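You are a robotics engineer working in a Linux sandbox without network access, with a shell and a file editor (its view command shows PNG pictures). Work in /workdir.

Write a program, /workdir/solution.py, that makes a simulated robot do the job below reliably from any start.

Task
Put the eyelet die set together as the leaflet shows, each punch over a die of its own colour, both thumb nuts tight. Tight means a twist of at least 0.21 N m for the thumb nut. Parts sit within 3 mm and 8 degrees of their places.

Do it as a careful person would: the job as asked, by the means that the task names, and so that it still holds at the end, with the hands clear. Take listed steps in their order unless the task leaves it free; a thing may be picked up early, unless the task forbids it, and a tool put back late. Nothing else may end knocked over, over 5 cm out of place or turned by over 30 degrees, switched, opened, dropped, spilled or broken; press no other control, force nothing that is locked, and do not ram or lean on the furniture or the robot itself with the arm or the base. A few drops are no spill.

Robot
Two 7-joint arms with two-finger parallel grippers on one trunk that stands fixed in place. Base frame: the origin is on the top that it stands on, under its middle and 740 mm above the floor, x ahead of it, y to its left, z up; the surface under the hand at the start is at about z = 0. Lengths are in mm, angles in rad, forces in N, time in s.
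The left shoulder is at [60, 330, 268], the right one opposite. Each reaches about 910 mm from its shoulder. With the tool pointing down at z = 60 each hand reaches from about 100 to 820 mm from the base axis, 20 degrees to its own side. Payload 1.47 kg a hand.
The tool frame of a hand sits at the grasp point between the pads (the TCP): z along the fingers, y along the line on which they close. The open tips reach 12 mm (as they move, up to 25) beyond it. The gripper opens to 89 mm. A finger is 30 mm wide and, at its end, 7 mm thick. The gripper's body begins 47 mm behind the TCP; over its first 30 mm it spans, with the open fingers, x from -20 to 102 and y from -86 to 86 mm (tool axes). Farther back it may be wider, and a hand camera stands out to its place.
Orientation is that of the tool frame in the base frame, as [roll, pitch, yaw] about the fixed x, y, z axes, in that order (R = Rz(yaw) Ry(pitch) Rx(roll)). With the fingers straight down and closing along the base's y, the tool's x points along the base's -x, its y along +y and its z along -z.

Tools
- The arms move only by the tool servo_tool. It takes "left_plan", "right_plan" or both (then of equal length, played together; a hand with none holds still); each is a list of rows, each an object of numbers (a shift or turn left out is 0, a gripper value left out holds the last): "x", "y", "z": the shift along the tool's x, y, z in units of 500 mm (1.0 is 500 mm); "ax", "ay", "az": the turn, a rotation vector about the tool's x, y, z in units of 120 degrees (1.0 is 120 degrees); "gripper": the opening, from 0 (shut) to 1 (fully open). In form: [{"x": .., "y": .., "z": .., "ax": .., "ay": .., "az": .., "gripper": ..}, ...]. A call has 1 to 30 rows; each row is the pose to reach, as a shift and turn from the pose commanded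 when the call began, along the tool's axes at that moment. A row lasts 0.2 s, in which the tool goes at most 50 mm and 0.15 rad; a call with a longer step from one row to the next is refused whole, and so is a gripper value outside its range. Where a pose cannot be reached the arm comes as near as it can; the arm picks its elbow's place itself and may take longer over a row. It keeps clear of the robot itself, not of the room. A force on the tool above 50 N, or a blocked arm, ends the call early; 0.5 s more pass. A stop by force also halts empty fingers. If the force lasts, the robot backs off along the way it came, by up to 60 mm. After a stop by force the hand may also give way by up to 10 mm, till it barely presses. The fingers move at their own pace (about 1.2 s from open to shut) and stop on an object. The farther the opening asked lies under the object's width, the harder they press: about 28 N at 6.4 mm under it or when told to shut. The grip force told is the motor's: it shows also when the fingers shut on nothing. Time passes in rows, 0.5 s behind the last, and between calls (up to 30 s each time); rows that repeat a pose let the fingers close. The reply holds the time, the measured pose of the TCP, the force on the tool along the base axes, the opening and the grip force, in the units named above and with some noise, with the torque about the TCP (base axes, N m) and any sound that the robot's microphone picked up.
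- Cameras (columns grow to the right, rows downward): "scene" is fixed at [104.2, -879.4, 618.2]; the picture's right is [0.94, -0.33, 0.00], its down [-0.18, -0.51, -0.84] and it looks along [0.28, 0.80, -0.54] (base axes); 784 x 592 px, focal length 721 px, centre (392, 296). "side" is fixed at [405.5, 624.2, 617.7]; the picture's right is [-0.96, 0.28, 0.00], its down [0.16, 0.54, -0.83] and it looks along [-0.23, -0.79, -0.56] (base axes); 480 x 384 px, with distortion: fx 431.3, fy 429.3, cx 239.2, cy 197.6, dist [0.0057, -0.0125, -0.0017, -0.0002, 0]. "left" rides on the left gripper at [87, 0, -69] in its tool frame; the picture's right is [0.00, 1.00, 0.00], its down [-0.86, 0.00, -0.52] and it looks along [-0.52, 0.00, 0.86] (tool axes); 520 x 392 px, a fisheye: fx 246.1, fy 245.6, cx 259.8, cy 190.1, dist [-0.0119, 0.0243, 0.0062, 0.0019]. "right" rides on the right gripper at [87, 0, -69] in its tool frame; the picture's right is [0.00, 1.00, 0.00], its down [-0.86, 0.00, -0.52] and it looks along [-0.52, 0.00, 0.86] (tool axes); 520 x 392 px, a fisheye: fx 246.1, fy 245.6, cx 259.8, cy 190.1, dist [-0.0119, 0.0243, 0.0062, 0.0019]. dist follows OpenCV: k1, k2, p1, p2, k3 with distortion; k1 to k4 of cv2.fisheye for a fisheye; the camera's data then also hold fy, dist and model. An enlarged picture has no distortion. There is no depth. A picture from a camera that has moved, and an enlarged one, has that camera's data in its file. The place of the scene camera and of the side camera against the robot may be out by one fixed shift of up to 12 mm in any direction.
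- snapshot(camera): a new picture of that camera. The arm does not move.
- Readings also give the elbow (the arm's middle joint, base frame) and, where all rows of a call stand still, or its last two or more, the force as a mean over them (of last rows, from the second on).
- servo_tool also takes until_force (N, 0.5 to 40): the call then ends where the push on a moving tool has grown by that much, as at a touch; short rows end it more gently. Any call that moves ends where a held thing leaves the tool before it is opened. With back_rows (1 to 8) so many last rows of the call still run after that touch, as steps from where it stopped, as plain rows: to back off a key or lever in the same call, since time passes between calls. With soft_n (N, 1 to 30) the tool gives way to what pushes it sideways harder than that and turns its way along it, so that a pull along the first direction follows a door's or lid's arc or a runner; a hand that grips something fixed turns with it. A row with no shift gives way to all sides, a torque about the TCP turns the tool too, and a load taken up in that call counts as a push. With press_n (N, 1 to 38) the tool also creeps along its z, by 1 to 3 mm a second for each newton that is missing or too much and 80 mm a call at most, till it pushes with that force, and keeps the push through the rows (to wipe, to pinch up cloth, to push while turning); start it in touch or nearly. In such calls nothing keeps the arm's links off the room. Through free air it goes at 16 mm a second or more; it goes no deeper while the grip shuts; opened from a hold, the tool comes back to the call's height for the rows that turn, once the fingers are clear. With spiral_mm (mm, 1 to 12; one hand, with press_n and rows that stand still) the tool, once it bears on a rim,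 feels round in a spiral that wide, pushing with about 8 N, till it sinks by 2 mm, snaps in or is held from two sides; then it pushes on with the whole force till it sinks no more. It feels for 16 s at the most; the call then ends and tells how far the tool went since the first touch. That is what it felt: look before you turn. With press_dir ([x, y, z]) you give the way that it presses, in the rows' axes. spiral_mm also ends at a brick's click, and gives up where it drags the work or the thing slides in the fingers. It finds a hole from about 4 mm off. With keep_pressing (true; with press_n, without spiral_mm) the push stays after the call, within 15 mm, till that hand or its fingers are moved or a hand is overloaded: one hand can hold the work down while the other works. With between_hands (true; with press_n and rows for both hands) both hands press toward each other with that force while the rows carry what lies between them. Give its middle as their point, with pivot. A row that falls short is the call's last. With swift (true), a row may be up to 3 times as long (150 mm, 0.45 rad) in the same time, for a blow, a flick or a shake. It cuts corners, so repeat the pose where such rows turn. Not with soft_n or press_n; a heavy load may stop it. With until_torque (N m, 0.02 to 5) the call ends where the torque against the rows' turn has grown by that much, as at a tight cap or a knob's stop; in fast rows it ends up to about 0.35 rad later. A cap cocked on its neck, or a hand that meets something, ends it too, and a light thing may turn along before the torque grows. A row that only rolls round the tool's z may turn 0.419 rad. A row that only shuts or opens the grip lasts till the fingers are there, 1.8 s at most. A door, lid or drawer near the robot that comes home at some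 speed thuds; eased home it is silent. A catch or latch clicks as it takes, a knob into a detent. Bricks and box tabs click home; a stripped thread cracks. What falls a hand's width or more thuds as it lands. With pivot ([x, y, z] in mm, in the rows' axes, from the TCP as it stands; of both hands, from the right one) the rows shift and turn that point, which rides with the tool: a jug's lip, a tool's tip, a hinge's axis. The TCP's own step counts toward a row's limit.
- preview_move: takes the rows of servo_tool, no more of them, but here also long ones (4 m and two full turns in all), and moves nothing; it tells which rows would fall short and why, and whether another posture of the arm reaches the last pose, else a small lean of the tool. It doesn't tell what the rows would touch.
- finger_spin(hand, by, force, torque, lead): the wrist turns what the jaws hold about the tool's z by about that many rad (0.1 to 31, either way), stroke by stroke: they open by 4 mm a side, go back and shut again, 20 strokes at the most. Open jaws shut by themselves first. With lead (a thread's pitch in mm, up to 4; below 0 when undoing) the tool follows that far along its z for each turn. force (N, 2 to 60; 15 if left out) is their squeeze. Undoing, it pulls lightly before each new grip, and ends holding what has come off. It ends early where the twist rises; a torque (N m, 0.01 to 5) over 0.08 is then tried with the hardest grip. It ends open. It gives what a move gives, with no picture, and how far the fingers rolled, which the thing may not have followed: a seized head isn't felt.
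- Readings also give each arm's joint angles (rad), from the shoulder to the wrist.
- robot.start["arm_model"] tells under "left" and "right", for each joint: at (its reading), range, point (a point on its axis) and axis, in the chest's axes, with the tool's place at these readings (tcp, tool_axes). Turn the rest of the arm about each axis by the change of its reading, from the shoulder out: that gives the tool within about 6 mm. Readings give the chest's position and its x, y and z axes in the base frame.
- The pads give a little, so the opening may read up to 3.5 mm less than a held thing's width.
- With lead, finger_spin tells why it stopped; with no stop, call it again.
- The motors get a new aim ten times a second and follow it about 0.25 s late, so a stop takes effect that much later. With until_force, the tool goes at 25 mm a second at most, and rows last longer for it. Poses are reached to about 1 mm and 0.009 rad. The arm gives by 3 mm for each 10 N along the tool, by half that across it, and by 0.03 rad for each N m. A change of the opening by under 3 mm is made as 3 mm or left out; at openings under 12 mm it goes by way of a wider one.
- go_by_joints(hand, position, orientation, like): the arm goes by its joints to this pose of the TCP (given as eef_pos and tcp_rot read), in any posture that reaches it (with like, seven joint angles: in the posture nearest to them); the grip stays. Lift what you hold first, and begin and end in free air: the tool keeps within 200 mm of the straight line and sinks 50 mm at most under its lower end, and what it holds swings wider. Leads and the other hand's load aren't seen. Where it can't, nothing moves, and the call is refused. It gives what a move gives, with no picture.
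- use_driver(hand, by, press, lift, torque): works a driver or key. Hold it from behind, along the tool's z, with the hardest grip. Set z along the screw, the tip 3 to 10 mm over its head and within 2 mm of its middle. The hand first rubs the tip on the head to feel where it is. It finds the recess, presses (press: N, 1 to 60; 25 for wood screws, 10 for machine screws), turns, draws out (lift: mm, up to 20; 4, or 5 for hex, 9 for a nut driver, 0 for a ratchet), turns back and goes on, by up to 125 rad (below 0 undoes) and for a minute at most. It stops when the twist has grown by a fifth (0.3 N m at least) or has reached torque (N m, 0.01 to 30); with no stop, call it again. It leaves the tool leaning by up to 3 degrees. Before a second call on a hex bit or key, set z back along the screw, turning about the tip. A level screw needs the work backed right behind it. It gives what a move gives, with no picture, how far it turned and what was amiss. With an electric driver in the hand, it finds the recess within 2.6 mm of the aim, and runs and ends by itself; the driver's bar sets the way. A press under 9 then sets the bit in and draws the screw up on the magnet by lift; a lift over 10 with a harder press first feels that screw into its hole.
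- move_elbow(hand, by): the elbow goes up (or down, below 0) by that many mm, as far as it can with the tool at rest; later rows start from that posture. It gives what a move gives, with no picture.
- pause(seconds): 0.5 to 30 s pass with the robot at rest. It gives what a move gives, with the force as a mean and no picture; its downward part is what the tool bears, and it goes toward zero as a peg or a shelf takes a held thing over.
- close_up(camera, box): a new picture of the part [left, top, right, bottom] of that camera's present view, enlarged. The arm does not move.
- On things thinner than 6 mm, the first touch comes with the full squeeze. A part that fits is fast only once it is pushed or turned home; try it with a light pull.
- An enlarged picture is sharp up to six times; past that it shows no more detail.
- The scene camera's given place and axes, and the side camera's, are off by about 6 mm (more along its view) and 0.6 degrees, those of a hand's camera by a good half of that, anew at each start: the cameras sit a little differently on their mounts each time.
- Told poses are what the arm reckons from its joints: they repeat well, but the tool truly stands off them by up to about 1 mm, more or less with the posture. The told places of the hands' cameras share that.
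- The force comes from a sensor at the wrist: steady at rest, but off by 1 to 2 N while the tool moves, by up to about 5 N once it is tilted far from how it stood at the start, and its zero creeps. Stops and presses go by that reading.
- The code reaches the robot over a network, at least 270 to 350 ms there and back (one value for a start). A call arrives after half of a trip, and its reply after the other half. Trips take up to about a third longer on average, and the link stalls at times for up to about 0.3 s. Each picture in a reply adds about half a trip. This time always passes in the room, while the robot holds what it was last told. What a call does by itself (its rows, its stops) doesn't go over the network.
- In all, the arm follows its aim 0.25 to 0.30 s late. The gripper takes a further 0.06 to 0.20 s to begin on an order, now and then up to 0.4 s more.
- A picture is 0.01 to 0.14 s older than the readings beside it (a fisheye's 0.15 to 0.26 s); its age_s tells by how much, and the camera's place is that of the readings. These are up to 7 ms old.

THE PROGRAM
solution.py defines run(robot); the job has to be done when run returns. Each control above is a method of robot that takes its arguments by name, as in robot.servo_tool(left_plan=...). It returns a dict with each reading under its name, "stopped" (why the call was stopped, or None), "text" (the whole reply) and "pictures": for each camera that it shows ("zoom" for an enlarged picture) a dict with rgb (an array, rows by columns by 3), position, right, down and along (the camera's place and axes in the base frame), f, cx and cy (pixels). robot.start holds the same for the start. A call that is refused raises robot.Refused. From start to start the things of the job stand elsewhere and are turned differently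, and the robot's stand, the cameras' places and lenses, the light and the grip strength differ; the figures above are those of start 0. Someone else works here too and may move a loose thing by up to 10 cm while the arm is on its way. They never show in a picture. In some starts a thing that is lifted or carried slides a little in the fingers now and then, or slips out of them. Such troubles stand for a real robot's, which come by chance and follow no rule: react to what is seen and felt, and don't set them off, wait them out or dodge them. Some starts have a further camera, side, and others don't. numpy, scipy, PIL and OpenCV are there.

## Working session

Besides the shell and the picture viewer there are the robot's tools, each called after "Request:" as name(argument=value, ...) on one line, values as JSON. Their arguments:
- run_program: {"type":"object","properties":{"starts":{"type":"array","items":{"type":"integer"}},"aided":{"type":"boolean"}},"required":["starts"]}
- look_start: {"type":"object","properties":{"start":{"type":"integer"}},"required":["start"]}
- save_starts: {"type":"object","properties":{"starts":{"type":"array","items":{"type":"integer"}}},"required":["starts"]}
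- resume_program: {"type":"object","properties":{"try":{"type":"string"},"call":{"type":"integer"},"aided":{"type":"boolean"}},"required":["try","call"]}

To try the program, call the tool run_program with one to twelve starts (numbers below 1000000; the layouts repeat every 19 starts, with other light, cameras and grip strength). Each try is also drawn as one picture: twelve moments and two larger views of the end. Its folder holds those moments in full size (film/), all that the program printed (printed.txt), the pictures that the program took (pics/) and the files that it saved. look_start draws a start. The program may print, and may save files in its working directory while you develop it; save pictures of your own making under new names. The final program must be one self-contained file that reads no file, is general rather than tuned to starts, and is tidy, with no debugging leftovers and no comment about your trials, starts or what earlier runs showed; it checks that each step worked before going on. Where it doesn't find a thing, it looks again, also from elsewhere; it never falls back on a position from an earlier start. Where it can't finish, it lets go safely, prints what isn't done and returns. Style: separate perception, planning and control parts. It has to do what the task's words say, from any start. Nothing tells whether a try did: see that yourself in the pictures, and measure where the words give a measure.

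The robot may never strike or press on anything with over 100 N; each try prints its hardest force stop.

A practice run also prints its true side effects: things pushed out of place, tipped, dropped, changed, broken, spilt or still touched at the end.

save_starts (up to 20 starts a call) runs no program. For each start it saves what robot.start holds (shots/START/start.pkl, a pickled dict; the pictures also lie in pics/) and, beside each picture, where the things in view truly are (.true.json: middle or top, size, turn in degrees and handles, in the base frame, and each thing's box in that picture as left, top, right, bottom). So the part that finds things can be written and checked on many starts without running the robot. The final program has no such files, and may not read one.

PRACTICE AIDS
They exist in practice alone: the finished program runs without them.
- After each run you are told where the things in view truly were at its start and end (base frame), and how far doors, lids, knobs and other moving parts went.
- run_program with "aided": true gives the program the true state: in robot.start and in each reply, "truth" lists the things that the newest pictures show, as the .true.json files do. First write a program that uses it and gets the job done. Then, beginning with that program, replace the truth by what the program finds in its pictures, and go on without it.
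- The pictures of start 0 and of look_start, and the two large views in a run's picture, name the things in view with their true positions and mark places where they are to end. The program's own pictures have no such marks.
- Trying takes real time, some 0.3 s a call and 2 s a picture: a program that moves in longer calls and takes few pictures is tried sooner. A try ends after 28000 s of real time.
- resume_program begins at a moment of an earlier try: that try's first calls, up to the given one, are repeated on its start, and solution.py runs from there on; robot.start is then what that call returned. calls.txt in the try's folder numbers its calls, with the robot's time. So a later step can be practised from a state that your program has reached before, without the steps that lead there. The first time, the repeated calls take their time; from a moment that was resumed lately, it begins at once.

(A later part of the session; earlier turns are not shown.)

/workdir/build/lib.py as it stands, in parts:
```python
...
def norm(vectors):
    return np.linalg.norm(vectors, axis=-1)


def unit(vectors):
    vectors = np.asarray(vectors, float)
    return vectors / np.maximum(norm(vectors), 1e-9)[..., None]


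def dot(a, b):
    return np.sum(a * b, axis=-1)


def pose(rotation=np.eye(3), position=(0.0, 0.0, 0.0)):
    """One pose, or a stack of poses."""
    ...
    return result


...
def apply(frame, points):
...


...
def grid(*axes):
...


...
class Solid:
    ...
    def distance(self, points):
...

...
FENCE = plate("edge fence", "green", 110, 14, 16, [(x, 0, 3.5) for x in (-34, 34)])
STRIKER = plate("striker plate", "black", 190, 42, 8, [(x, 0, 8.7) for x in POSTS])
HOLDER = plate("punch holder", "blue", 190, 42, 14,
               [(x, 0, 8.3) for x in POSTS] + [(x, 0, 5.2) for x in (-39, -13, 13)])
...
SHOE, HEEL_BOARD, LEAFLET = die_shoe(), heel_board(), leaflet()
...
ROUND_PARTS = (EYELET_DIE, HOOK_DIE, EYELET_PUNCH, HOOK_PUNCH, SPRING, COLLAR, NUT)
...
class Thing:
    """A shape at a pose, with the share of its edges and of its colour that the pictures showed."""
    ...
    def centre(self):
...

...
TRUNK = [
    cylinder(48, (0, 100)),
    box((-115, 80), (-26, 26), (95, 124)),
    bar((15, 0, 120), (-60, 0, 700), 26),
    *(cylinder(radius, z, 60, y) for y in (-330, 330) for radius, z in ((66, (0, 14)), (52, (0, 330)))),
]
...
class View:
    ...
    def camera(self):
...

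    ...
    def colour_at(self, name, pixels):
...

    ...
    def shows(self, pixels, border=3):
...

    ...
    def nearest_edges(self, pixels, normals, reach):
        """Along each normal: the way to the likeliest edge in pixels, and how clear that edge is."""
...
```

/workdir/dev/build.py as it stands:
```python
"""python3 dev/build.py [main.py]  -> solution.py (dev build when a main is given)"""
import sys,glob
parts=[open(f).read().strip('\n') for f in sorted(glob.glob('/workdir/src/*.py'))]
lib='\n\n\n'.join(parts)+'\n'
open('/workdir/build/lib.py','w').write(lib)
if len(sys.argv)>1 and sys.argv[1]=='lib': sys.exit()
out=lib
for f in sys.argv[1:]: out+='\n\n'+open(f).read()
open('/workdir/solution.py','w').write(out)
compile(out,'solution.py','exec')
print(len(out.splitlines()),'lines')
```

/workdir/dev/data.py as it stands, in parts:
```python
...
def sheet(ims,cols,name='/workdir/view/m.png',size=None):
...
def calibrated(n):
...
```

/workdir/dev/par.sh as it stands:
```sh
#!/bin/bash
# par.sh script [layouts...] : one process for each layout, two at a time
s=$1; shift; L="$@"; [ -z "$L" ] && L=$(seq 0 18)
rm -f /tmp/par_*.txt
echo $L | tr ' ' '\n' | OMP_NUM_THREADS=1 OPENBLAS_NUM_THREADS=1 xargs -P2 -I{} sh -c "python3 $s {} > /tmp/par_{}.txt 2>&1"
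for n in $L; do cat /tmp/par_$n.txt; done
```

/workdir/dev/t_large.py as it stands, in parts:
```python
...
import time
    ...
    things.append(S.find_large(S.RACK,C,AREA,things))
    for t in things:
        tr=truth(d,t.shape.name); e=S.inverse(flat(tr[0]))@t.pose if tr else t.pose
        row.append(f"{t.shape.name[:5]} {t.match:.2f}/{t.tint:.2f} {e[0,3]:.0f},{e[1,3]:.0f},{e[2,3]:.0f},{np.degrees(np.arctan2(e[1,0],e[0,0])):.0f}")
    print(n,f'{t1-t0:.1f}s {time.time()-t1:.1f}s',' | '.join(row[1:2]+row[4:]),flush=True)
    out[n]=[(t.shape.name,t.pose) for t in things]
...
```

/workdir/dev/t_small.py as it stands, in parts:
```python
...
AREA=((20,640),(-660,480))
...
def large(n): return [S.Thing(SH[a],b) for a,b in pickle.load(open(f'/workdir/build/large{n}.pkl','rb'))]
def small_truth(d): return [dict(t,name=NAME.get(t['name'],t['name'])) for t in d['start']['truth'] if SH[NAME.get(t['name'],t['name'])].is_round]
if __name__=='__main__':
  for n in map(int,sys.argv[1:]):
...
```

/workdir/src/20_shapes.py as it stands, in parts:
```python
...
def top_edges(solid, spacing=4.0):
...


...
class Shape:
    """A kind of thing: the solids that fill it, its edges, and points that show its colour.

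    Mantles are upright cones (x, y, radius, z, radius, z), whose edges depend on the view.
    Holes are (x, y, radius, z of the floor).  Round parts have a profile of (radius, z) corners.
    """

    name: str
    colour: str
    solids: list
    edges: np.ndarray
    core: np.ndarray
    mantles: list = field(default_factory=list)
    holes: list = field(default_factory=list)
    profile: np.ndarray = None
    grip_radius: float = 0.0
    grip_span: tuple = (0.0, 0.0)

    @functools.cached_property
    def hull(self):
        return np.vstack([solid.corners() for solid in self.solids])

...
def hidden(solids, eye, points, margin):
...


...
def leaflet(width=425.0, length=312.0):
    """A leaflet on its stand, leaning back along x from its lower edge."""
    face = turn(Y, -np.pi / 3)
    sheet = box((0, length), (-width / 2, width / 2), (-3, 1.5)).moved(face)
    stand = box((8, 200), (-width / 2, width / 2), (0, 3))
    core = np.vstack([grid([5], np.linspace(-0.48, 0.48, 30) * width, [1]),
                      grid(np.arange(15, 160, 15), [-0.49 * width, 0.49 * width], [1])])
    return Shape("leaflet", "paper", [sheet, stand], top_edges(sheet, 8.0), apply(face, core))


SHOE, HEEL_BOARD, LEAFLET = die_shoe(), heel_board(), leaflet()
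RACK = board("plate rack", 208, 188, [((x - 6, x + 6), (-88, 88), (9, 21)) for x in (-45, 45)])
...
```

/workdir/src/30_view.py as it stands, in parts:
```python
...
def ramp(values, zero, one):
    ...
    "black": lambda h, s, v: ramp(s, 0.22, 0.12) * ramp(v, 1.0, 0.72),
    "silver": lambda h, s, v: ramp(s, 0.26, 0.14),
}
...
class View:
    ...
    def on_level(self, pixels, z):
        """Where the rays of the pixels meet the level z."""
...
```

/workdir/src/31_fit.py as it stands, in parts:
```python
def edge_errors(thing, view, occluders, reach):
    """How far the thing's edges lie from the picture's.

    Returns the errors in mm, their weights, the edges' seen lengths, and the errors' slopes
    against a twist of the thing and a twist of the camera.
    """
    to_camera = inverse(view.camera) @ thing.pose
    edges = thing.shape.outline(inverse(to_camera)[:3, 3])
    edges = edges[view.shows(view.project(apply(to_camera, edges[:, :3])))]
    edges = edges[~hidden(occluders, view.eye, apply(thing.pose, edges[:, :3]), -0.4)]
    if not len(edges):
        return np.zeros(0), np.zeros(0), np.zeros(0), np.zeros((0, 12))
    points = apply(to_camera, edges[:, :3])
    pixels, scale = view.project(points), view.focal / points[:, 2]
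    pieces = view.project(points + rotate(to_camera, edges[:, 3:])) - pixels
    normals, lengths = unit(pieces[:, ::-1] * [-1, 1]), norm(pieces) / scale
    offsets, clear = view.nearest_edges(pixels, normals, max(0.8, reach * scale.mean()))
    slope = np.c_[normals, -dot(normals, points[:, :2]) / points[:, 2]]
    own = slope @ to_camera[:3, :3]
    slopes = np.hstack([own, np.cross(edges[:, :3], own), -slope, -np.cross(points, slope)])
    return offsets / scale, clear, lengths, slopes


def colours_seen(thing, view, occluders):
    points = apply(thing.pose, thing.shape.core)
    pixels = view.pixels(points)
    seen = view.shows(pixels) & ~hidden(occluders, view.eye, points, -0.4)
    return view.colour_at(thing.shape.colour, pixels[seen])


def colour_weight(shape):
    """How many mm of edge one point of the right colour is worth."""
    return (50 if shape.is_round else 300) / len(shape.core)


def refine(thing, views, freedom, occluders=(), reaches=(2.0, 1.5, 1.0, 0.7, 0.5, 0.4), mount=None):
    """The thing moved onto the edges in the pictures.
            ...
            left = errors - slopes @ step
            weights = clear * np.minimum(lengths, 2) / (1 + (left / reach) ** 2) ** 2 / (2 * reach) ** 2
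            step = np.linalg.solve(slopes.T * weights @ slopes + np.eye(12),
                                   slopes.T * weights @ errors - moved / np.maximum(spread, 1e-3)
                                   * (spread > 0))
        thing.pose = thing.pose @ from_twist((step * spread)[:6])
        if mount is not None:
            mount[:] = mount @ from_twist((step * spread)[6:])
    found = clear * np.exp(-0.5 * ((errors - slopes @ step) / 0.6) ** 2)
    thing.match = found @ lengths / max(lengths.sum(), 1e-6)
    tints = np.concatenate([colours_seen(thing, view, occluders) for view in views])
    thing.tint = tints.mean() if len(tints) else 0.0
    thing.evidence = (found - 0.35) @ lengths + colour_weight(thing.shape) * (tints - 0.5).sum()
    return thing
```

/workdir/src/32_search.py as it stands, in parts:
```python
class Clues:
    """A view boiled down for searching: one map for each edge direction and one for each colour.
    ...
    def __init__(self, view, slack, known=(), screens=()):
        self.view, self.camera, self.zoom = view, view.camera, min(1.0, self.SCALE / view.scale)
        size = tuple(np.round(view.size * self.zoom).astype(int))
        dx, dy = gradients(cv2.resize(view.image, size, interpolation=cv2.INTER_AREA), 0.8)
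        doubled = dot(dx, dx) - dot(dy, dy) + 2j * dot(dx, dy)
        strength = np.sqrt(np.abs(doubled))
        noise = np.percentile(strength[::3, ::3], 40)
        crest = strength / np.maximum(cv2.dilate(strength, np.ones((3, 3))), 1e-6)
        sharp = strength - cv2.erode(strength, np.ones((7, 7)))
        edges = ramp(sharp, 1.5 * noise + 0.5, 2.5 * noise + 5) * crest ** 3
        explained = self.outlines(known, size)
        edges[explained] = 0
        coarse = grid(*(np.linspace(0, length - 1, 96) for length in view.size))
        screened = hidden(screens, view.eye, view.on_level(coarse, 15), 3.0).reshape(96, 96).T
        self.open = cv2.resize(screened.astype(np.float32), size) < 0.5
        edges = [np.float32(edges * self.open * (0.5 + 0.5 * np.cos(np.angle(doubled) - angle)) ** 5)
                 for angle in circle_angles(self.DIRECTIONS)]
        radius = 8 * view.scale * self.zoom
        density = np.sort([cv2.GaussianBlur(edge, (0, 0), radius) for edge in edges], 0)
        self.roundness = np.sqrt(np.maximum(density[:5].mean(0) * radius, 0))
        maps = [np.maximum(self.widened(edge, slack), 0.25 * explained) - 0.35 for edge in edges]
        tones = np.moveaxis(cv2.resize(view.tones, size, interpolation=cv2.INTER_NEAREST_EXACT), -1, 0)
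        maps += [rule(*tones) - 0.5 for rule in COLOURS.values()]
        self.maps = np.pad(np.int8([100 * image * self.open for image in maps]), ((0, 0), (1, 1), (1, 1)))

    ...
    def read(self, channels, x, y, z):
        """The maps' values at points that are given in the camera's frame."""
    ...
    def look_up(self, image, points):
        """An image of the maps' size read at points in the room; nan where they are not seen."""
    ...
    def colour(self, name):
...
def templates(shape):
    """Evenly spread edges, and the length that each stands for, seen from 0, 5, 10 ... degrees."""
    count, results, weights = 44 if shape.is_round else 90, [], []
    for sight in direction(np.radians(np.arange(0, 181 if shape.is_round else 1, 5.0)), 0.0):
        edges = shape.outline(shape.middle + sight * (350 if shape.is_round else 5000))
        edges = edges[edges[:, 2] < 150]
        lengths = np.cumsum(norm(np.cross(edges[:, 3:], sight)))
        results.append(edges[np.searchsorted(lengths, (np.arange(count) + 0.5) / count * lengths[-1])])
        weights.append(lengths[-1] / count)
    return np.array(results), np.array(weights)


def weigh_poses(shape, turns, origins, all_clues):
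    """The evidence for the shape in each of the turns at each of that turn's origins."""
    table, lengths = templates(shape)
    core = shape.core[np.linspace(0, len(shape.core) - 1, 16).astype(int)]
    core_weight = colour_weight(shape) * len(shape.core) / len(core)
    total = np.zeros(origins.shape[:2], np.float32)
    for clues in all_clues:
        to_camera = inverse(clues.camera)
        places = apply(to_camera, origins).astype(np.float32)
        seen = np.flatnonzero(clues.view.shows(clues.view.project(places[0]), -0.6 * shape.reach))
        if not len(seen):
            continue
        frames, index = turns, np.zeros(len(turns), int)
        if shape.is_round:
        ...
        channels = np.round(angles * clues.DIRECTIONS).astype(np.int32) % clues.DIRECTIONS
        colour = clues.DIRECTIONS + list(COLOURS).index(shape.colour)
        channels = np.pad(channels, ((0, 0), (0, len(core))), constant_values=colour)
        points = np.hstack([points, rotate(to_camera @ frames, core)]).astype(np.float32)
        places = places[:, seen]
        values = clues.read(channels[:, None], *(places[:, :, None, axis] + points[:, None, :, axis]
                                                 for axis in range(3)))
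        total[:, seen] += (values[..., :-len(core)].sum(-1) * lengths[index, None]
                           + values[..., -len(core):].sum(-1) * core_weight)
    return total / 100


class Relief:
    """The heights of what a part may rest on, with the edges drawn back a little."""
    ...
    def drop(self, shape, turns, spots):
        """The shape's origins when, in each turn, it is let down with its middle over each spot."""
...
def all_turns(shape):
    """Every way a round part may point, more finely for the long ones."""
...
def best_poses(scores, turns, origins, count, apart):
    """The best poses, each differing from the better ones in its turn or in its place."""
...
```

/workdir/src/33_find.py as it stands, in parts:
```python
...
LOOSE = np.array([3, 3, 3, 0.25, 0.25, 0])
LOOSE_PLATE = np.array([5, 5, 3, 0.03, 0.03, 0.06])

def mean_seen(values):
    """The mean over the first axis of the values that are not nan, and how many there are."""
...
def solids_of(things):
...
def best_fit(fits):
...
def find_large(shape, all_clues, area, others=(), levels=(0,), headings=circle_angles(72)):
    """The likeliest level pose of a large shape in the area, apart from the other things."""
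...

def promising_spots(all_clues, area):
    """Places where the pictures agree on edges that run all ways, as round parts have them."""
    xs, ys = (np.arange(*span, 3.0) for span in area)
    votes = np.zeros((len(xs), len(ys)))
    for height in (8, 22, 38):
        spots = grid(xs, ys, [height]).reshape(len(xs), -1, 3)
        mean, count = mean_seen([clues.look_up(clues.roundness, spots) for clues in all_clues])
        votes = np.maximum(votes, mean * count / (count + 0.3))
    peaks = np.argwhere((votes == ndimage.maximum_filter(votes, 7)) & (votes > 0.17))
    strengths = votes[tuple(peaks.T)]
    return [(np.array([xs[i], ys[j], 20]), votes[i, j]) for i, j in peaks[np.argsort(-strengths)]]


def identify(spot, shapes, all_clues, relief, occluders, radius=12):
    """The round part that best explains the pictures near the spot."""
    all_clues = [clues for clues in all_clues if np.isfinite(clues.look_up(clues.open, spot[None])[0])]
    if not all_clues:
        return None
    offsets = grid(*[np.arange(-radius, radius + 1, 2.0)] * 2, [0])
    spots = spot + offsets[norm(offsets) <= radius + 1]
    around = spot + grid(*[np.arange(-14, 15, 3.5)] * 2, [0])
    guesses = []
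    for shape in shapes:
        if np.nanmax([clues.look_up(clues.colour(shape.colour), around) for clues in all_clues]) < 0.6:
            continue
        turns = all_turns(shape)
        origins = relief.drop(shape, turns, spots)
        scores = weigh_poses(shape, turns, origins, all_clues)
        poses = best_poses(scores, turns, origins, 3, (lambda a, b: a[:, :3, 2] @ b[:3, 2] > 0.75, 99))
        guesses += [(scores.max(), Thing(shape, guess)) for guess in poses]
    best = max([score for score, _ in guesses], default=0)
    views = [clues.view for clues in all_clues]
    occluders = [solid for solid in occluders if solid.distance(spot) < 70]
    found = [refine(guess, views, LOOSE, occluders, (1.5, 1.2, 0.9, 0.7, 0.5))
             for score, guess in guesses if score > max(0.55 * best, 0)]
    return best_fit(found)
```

View /workdir/view/m.png

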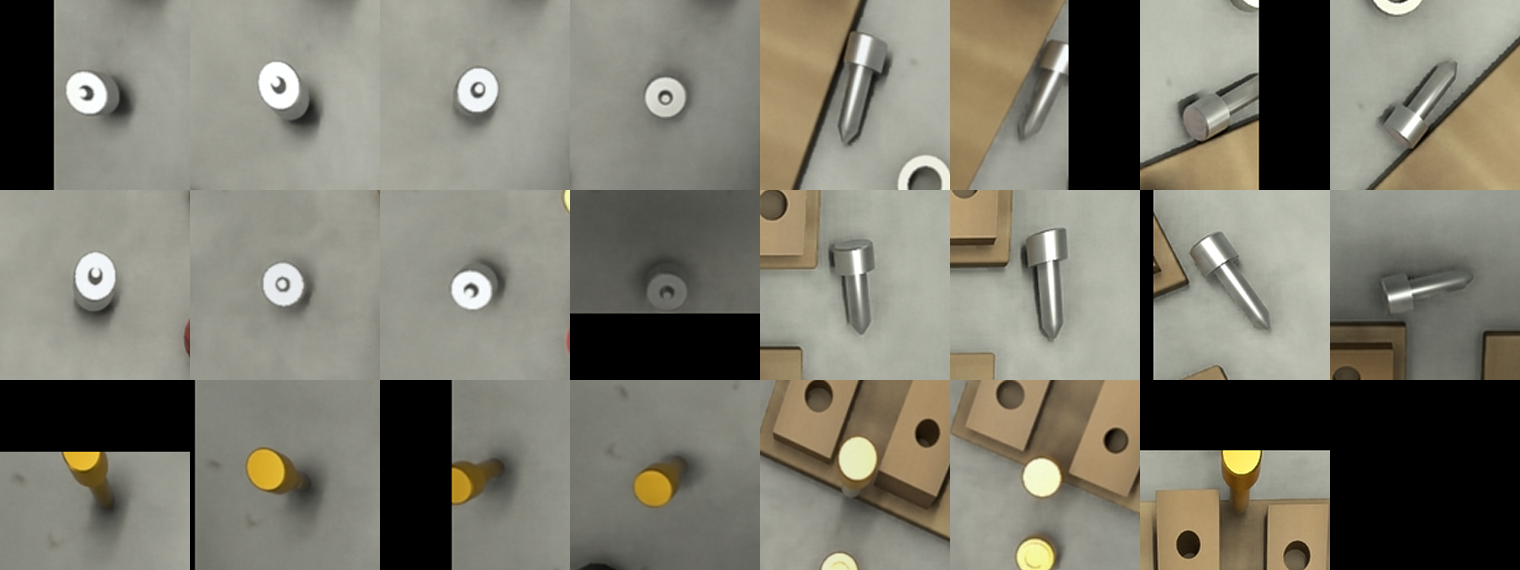

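```bash
cd /workdir/dev; cat t_mosaic.py; python3 t_mosaic.py 0
```

```text
from data import *
ims=[]
for n in map(int,sys.argv[1:]):
    d,V=calibrated(n); xs=np.arange(-40,720,1.6); ys=np.arange(-680,600,1.6); P=S.grid(xs,ys,[5]).reshape(len(xs),len(ys),3)
    out=np.zeros(P.shape,np.uint8); best=np.full(P.shape[:2],1e9)
    for v in V:
        if v.tag!='survey': continue
        u=v.project(S.apply(S.inverse(v.camera),P)).astype(np.float32); dist=np.where(v.shows(u),S.norm(P[...,:2]-v.camera[:2,3]),1e9)
        im=np.clip(cv2.remap(v.image,u,None,cv2.INTER_LINEAR)/v.grey*150,0,255); m=dist<best; out[m]=im[m]; best[m]=dist[m]
    out=np.ascontiguousarray(out[::-1,::-1]); cv2.putText(out,str(n),(5,25),0,.8,(255,255,0),2); ims.append(out)
sheet(ims,3,size=640)Traceback (most recent call last):
  File "/workdir/dev/t_mosaic.py", line 9, in <module>
    im=np.clip(cv2.remap(v.image,u,None,cv2.INTER_LINEAR)/v.grey*150,0,255); m=dist<best; out[m]=im[m]; best[m]=dist[m]
                                                          ^^^^^^
AttributeError: 'View' object has no attribute 'grey'
```

View /workdir/view/m.png

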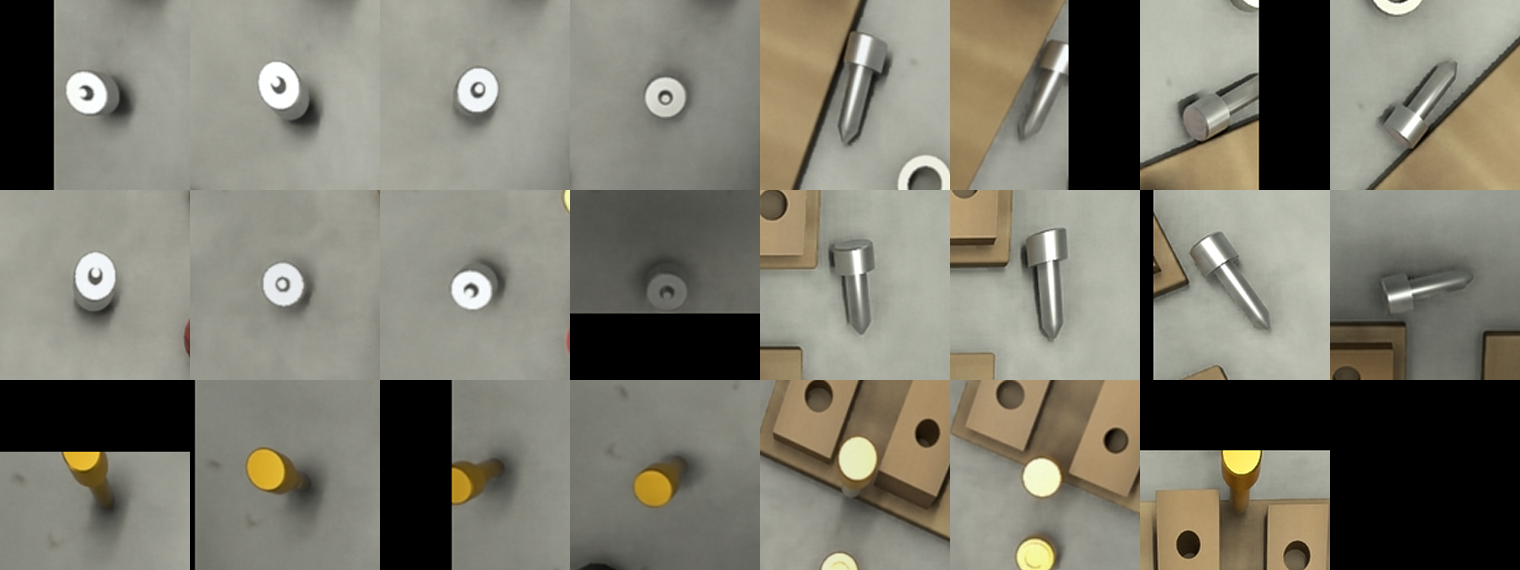

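```bash
cd /workdir/dev; sed -i 's/v.grey\*150/v.lens.grey*150/; s/sheet(ims,3,size=640)/sheet(ims,min(2,len(ims)),size=1100 if len(ims)==1 else 800)/' t_mosaic.py; python3 t_mosaic.py 0
```

```text
(no output)
```

View /workdir/view/m.png

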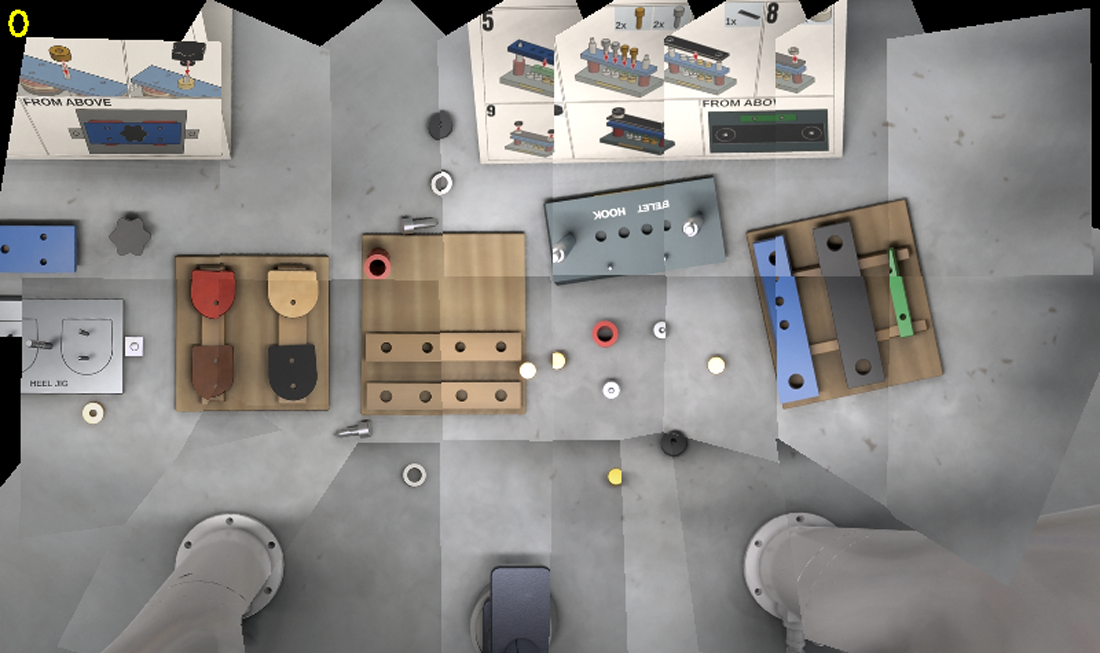

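```bash
cd /workdir; python3 - <<'E'
p='src/33_find.py'; s=open(p).read()
old=s[s.index("def promising_spots"):]
new='''def promising_spots(all_clues, area):
    """Places where the pictures agree on edges that run all ways, as round parts have them."""
    xs, ys = (np.arange(*span, 3.0) for span in area)
    votes = np.zeros((len(xs), len(ys)))
    for height in (8, 22, 38):
        spots = grid(xs, ys, [height]).reshape(len(xs), -1, 3)
        mean, count = mean_seen([clues.look_up(clues.roundness, spots) for clues in all_clues])
        votes = np.maximum(votes, mean * count / (count + 0.3))
    peaks = np.argwhere((votes == ndimage.maximum_filter(votes, 7)) & (votes > 0.25))
    return [np.array([xs[i], ys[j], 20]) for i, j in peaks[np.argsort(-votes[tuple(peaks.T)])]]


def identify(spot, all_clues, relief, occluders, tolerance):
    """The round part that best explains the pictures near the spot."""
    all_clues = [clues for clues in all_clues if np.isfinite(clues.look_up(clues.open, spot[None])[0])]
    around = spot + grid(*[np.arange(-14, 15, 3.5)] * 2, [0])
    guesses = []
    for shape in ROUND_PARTS:
        if not any((clues.look_up(clues.colour(shape.colour), around) > 0.55).any() for clues in all_clues):
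            continue
        offsets = grid(*[np.arange(-30, 31, 2.5)] * 2, [0])
        spots = spot + offsets[norm(offsets) < shape.reach + 2]
        turns = all_turns(shape)
        origins = relief.drop(shape, turns, spots)
        scores = weigh_poses(shape, turns, origins, all_clues)
        poses = best_poses(scores, turns, origins, 3, (lambda a, b: a[:, :3, 2] @ b[:3, 2] > 0.75, 99))
        guesses += [(scores.max(), Thing(shape, guess)) for guess in poses]
    best = max([score for score, _ in guesses], default=0)
    views = [clues.view for clues in all_clues]
    occluders = [solid for solid in occluders if solid.distance(spot) < 70]
    return best_fit(refine(guess, views, LOOSE, occluders, np.geomspace(1.8, tolerance, 5))
                    for score, guess in guesses if score > max(0.55 * best, 0))


def overlap(first, second):
    """Whether two round parts claim the same room."""
    return min(solid.distance(apply(one.pose, one.shape.core)).min()
               for one, other in ((first, second), (second, first)) for solid in other.solids) < 0


def find_round_parts(views, area, standing, tolerance):
    """All that looks like a round part in the area, among the things known to stand there."""
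    screens = TRUNK + solids_of(thing for thing in standing if thing.shape in SCREENS)
    all_clues = [Clues(view, 1, standing, screens) for view in views]
    relief, occluders = Relief(standing), TRUNK + solids_of(standing)
    found = []
    for spot in promising_spots(all_clues, area):
        if not any(part.match > 0.5 and norm((part.centre - spot)[:2]) < 12 for part in found):
            found += filter(None, [identify(spot, all_clues, relief, occluders, tolerance)])
    kept = []
    for part in sorted(found, key=lambda part: -part.evidence):
        if part.evidence > 0 and not any(overlap(part, other) for other in kept):
            kept.append(part)
    return kept
'''
s=s.replace(old,new)
s=s.replace("LOOSE_PLATE = ","SCREENS = (LEAFLET, HEEL_BOARD, HOLDER, STRIKER, FENCE, SHOE)\nLOOSE_PLATE = ")
open(p,'w').write(s)
p='src/31_fit.py'; s=open(p).read()
s=s.replace("((errors - slopes @ step) / 0.6) ** 2)","((errors - slopes @ step) / (0.1 + reaches[-1])) ** 2)")
open(p,'w').write(s)
p='src/32_search.py'; s=open(p).read()
s=s.replace("view.on_level(coarse, 15), 3.0)","view.on_level(coarse, 5), 3.0)")
open(p,'w').write(s)
p='src/30_view.py'; s=open(p).read()
s=s.replace('"silver": lambda h, s, v: ramp(s, 0.26, 0.14),','"silver": lambda h, s, v: 0.6 * ramp(s, 0.26, 0.14),')
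open(p,'w').write(s)
p='dev/t_small.py'; s=open(p).read()
s=s[:s.index("if __name__")]+'''def tilt(f): return np.degrees(np.arccos(np.clip(f.pose[2,2],-1,1)))
def brief(f): return f'{f.shape.name[0]}{f.shape.name.split()[-1][:3]}({f.centre[0]:.0f},{f.centre[1]:.0f}) m{f.match:.2f} e{f.evidence:.0f}'
if __name__=='__main__':
  for n in map(int,sys.argv[1:]):
    d,V=calibrated(n); V=[v for v in V if v.tag=='survey']; t0=time.time(); L=large(n); tr=small_truth(d)
    F=S.find_round_parts(V,AREA,L,1.0); used=[]; ms=[]; bad=[]
    for t in tr:
        f=min(F,key=lambda f:S.norm(f.centre-t['centre'])); e=S.norm(f.centre-t['centre']); dt=abs(tilt(f)-t['tilt'])
        if f.shape.has_equal_ends: dt=min(dt,abs(180-tilt(f)-t['tilt']))
        if e<12: used.append(f)
        if e>6 or f.shape.name!=t['name'] or dt>20: bad.append(f"{t['name']}{t['centre']} tilt{t['tilt']} -> {brief(f)} tilt {tilt(f):.0f} d{e:.0f}")
        else: ms.append(f)
    rest=[f for f in F if f not in used] if False else [f for f in F if all(f is not u for u in used)]
    print(n,f'{time.time()-t0:.0f}s','weakest',[brief(f) for f in sorted(ms,key=lambda f:f.evidence)[:2]])
    for b in bad: print('    BAD',b)
    print('    others',len(rest),[brief(f) for f in rest[:6]])
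    pickle.dump([(f.shape.name,f.pose,f.match,f.tint,f.evidence) for f in F],open(f'/workdir/build/small{n}.pkl','wb'))
'''
open(p,'w').write(s)
E
python3 dev/build.py lib; cd dev; ./par.sh t_small.py 0 1 2 3
```

```text
0 41s weakest ['hpun(289,-10) m0.52 e90', 'edie(333,-168) m0.53 e159']
    BAD eyelet punch[460.0, 109.0, 7.0] tilt81 -> ccol(461,105) m0.56 e193 tilt 94 d6
    BAD eyelet die[267.0, -112.0, 13.0] tilt0 -> edie(267,-112) m0.51 e140 tilt 171 d4
    others 29 ['tnut(203,-184) m0.64 e483', 'tnut(570,86) m0.51 e196', 'ccol(532,368) m0.60 e165', 'ccol(114,-348) m0.59 e163', 'ccol(548,-376) m0.64 e141', 'ccol(335,461) m0.66 e140']
1 42s weakest ['epun(346,75) m0.52 e129', 'edie(105,-20) m0.58 e150']
    BAD eyelet punch[368.0, 31.0, 16.0] tilt81 -> ccol(371,37) m0.40 e106 tilt 73 d9
    others 31 ['tnut(417,-110) m0.55 e375', 'tnut(468,-124) m0.54 e294', 'ccol(539,301) m0.45 e137', 'ccol(115,-315) m0.47 e112', 'ccol(596,400) m0.52 e110', 'tnut(544,378) m0.60 e110']
2 39s weakest ['epun(171,199) m0.51 e130', 'edie(115,164) m0.55 e135']
    BAD eyelet punch[160.0, -28.0, 7.0] tilt81 -> ccol(167,-33) m0.43 e114 tilt 93 d11
    BAD spring[291.0, 216.0, 22.0] tilt89 -> sspr(293,214) m0.53 e183 tilt 87 d19
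    others 26 ['tnut(335,-43) m0.58 e409', 'tnut(352,-150) m0.63 e382', 'ccol(537,464) m0.72 e194', 'sspr(293,214) m0.53 e183', 'ccol(498,336) m0.51 e175', 'tnut(492,448) m0.77 e172']
3 44s weakest ['edie(396,-167) m0.48 e143', 'hpun(514,70) m0.51 e157']
    BAD eyelet punch[440.0, 4.0, 7.0] tilt81 -> ccol(433,4) m0.47 e184 tilt 76 d9
    BAD eyelet punch[165.0, 7.0, 7.0] tilt81 -> ccol(169,10) m0.54 e145 tilt 81 d8
    others 31 ['tnut(170,-248) m0.60 e449', 'tnut(390,-118) m0.57 e328', 'ccol(499,284) m0.51 e212', 'tnut(493,392) m0.79 e180', 'ccol(117,-337) m0.46 e155', 'ccol(537,430) m0.67 e152']
```

```bash
cd /workdir; python3 - <<'E'
p='src/31_fit.py'; s=open(p).read()
s='''def crowding(places, pieces):
    """For each piece of edge in a picture, given in mm: how many of them run along there."""
    ways, headings = places[:, None] - places, unit(pieces)
    along = dot(ways, headings)
    nearness = np.exp(-0.5 * (along ** 2 / 1.5 ** 2 + (dot(ways, ways) - along ** 2) / 0.8 ** 2))
    return np.maximum(1, (nearness * (headings @ headings.T) ** 4) @ norm(pieces) / 3.8)


'''+s
s=s.replace("""    offsets, clear = view.nearest_edges(""","""    if thing.shape.is_round:
        lengths /= crowding(pixels / scale.mean(), pieces / scale.mean())
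    offsets, clear = view.nearest_edges(""")
open(p,'w').write(s)
p='src/32_search.py'; s=open(p).read()
s=s.replace("""        lengths = np.cumsum(norm(np.cross(edges[:, 3:], sight)))
""","""        places, pieces = np.cross(edges[:, :3], sight), np.cross(edges[:, 3:], sight)
        lengths = np.cumsum(norm(pieces) / crowding(places, pieces))
""")
open(p,'w').write(s)
p='src/33_find.py'; s=open(p).read()
s=s.replace("""    kept = []
    for part in sorted(found, key=lambda part: -part.evidence):
        if part.evidence > 0 and not any(overlap(part, other) for other in kept):
            kept.append(part)
    return kept""","""    kept = []
    for part in sorted(found, key=lambda part: -part.evidence):
        if part.evidence > 0 and not sinks_into(part, fixed + solids_of(kept)):
            kept.append(part)
    return kept""")
old=s[s.index("def overlap"):s.index("def find_round_parts")]
s=s.replace(old,'''def sinks_into(part, solids):
    return any(solid.distance(apply(part.pose, part.shape.core)).min() < 0 for solid in solids)


''')
s=s.replace("""    found = []
    for spot in promising_spots(all_clues, area):
        if not any(""","""    fixed = TRUNK + solids_of(thing for thing in standing if thing.shape is LEAFLET)
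    found = []
    for spot in promising_spots(all_clues, area):
        if min(solid.distance(spot * [1, 1, 0.2]) for solid in fixed) > 3 and not any(""")
open(p,'w').write(s)
p='dev/t_large.py'; s=open(p).read()
s=s.replace("""    for t in things:
        tr=""","""    things.append(S.find_large(S.LEAFLET,C,((420,680),(300,900)),things,headings=np.radians(np.arange(-10,11,2.))))
    for t in things:
        tr=""").replace("row[1:2]+row[4:]","row[:1]+row[8:]")
open(p,'w').write(s)
p='dev/t_small.py'; s=open(p).read()
s=s.replace("m{f.match:.2f} e","m{f.match:.2f} t{f.tint:.1f} e")
open(p,'w').write(s)
E
python3 dev/build.py lib; cd dev; ./par.sh t_large.py
```

```text
0 3.3s 14.6s leafl 0.68/0.91 534,-159,0,1 | leafl 0.50/0.80 536,548,0,1
1 3.4s 15.0s leafl 0.66/0.96 519,-207,0,-1 | leafl 0.83/0.98 537,492,0,-0
2 3.7s 16.0s leafl 0.80/0.94 480,-174,0,3 | leafl 0.68/0.97 486,542,0,-0
3 3.7s 15.1s leafl 0.70/0.95 486,-198,0,-0 | leafl 0.72/0.89 487,492,0,0
4 3.5s 16.4s leafl 0.84/0.98 536,-60,0,-0 | leafl 0.53/0.83 598,587,0,-0
5 3.4s 17.0s leafl 0.76/0.92 539,-109,0,0 | leafl 0.11/1.00 667,534,0,7
6 3.4s 13.9s leafl 0.60/0.88 532,-196,0,0 | leafl 0.78/0.77 537,492,0,-0
7 3.4s 15.5s leafl 0.80/0.99 533,-84,0,-2 | leafl 0.10/1.00 666,534,0,7
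8 3.3s 15.9s leafl 0.47/0.71 535,35,0,1 | leafl 0.00/0.00 678,582,0,6
9 3.4s 15.2s leafl 0.47/1.00 531,-117,0,2 | leafl 0.52/0.83 597,585,0,0
10 3.3s 13.7s leafl 0.82/0.99 527,-229,0,3 | leafl 0.60/0.75 537,493,0,-0
11 3.4s 15.4s leafl 0.83/0.98 533,-22,0,-0 | leafl 0.35/0.67 664,528,0,12
12 3.3s 15.5s leafl 0.90/1.00 529,-118,0,2 | leafl 0.52/0.81 596,587,0,-0
13 3.5s 15.2s leafl 0.63/0.98 527,8,0,0 | leafl 0.00/1.00 660,582,0,10
14 3.4s 15.9s leafl 0.77/0.88 537,-199,0,-0 | leafl 0.67/0.78 535,493,0,-0
15 3.3s 13.5s leafl 0.76/0.99 537,-198,0,0 | leafl 0.75/0.82 537,493,0,-0
16 3.3s 15.7s leafl 0.69/0.94 516,-181,0,-0 | leafl 0.66/0.98 536,543,0,-0
17 3.4s 14.7s leafl 0.77/0.85 536,-105,0,-0 | leafl 0.15/1.00 669,509,0,12
18 3.4s 16.4s leafl 0.54/0.98 486,-51,0,-0 | leafl 0.17/0.37 666,504,0,10
```

```bash
cd /workdir; python3 - <<'E'
p='src/20_shapes.py'; s=open(p).read()
s=s.replace('''    """A kind of thing: the solids that fill it, its edges, and points that show its colour.

    Mantles are''','''    """A kind of thing: the solids that fill it, its edges, and points that show its colour.

    The halo holds points beside it that must not show that colour.
    Mantles are''')
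s=s.replace("""    mantles: list = field(default_factory=list)
""","""    halo: np.ndarray = field(default_factory=lambda: np.zeros((0, 3)))
    mantles: list = field(default_factory=list)
""")
old=s[s.index("    core = np.vstack([grid([5]"):s.index("SHOE, HEEL_BOARD")]
new='''    core, halo = (np.vstack([grid([inset], np.linspace(-0.47, 0.47, 10) * width, [1]),
                             grid([20, 50, 80], np.array([-1, 1]) * (width / 2 - inset), [1])])
                  for inset in (6, -10))
    return Shape("leaflet", "paper", [sheet, stand], top_edges(sheet, 8.0),
                 apply(face, core), apply(face, halo))


'''
s=s.replace(old,new)
open(p,'w').write(s)
p='src/31_fit.py'; s=open(p).read()
old=s[s.index("def colours_seen"):s.index("def colour_weight")]
new='''def colours_seen(thing, view, occluders):
    """How well each point that the view shows agrees with the thing's colour."""
    shape = thing.shape
    points = apply(thing.pose, np.vstack([shape.core, shape.halo]))
    pixels = view.pixels(points)
    values = view.colour_at(shape.colour, pixels)
    values[len(shape.core):] = 1 - values[len(shape.core):]
    return values[view.shows(pixels) & ~hidden(occluders, view.eye, points, -0.4)]


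'''
s=s.replace(old,new)
s=s.replace("(50 if shape.is_round else 300) / len","(50 if shape.is_round else 4 * shape.reach) / len")
open(p,'w').write(s)
p='src/32_search.py'; s=open(p).read()
s=s.replace("""    core_weight = colour_weight(shape) * len(shape.core) / len(core)
""","""    core_weights = colour_weight(shape) * np.r_[np.full(16, len(shape.core) / 16), -np.ones(len(shape.halo))]
    core = np.vstack([core, shape.halo])
""")
s=s.replace("""values[..., -len(core):].sum(-1) * core_weight)""","""values[..., -len(core):] @ core_weights)""")
open(p,'w').write(s)
E
python3 dev/build.py lib; cd dev; ./par.sh t_large.py
```

```text
0 3.4s 14.8s leafl 0.69/0.81 534,-169,0,1 | leafl 0.59/0.90 536,544,0,-0
1 3.5s 15.6s leafl 0.66/0.98 519,-207,0,-1 | leafl 0.83/0.97 537,492,0,-0
2 3.4s 15.3s leafl 0.80/0.84 480,-174,0,3 | leafl 0.68/0.95 486,542,0,-0
3 3.5s 14.4s leafl 0.70/0.82 486,-198,0,-0 | leafl 0.72/0.95 487,492,0,0
4 3.5s 15.9s leafl 0.84/0.94 536,-60,0,-0 | leafl 0.16/0.63 539,497,0,-1
5 3.5s 16.7s leafl 0.76/0.83 539,-109,0,0 | leafl 0.31/0.61 537,408,0,0
6 3.3s 14.7s leafl 0.60/0.81 532,-196,0,0 | leafl 0.78/0.86 537,492,0,-0
7 3.4s 15.9s leafl 0.80/0.85 533,-84,0,-2 | leafl 0.31/0.60 536,448,0,0
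8 3.3s 16.1s leafl 0.51/0.66 531,-46,0,0 | leafl 0.21/0.57 537,560,0,-0
9 3.3s 15.1s leafl 0.74/0.92 530,-119,0,3 | leafl 0.52/0.75 537,551,0,0
10 3.3s 14.4s leafl 0.82/0.94 527,-229,0,3 | leafl 0.60/0.82 537,493,0,-0
11 3.3s 15.6s leafl 0.83/0.93 533,-22,0,-0 | leafl 0.39/0.65 538,556,0,-0
12 3.6s 16.2s leafl 0.90/0.84 529,-118,0,2 | leafl 0.38/0.72 536,545,0,0
13 3.5s 16.1s leafl 0.63/0.87 527,8,0,0 | leafl 0.15/0.61 434,326,0,-175
14 3.5s 15.4s leafl 0.77/0.82 537,-199,0,-0 | leafl 0.67/0.88 535,493,0,-0
15 3.6s 13.5s leafl 0.76/0.99 537,-198,0,0 | leafl 0.75/0.89 537,493,0,-0
16 3.6s 17.7s leafl 0.69/0.87 516,-181,0,-0 | leafl 0.66/0.97 536,543,0,-0
17 3.4s 15.2s leafl 0.88/0.84 536,-84,0,-0 | leafl 0.31/0.61 537,448,0,0
18 3.8s 17.1s leafl 0.54/0.87 486,-51,0,-0 | leafl 0.19/0.66 486,409,0,-1
```

```bash
cd /workdir/dev; cat > /tmp/v.py <<'E'
import sys; sys.path.insert(0,'/workdir/dev')
from t_small import *
ims=[]
for n in map(int,sys.argv[1:]):
    d,V=calibrated(n); xs=np.arange(400,760,2.); ys=np.arange(-480,620,2.); P=S.grid(xs,ys,[0]).reshape(len(xs),len(ys),3)
    out=np.zeros(P.shape,np.uint8); best=np.full(P.shape[:2],1e9); pap=[]
    for v in V:
        if v.tag!='survey': continue
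        u=v.pixels(P).astype(np.float32); dist=np.where(v.shows(u),S.norm(P[...,:2]-v.camera[:2,3]),1e9)
        im=np.clip(cv2.remap(v.image,u,None,cv2.INTER_LINEAR)/v.lens.grey*150,0,255); m=dist<best; out[m]=im[m]; best[m]=dist[m]
        pap.append(np.where(v.shows(u),v.colour_at('paper',u),np.nan))
    out=np.ascontiguousarray(out[::-1,::-1]); cv2.putText(out,str(n),(5,25),0,.8,(255,255,0),2); ims.append(out)
    ims.append(np.uint8(255*S.mean_seen(pap)[0])[::-1,::-1])
sheet(ims,2)
E
python3 /tmp/v.py 8 13 18 9 5
```

```text
(no output)
```

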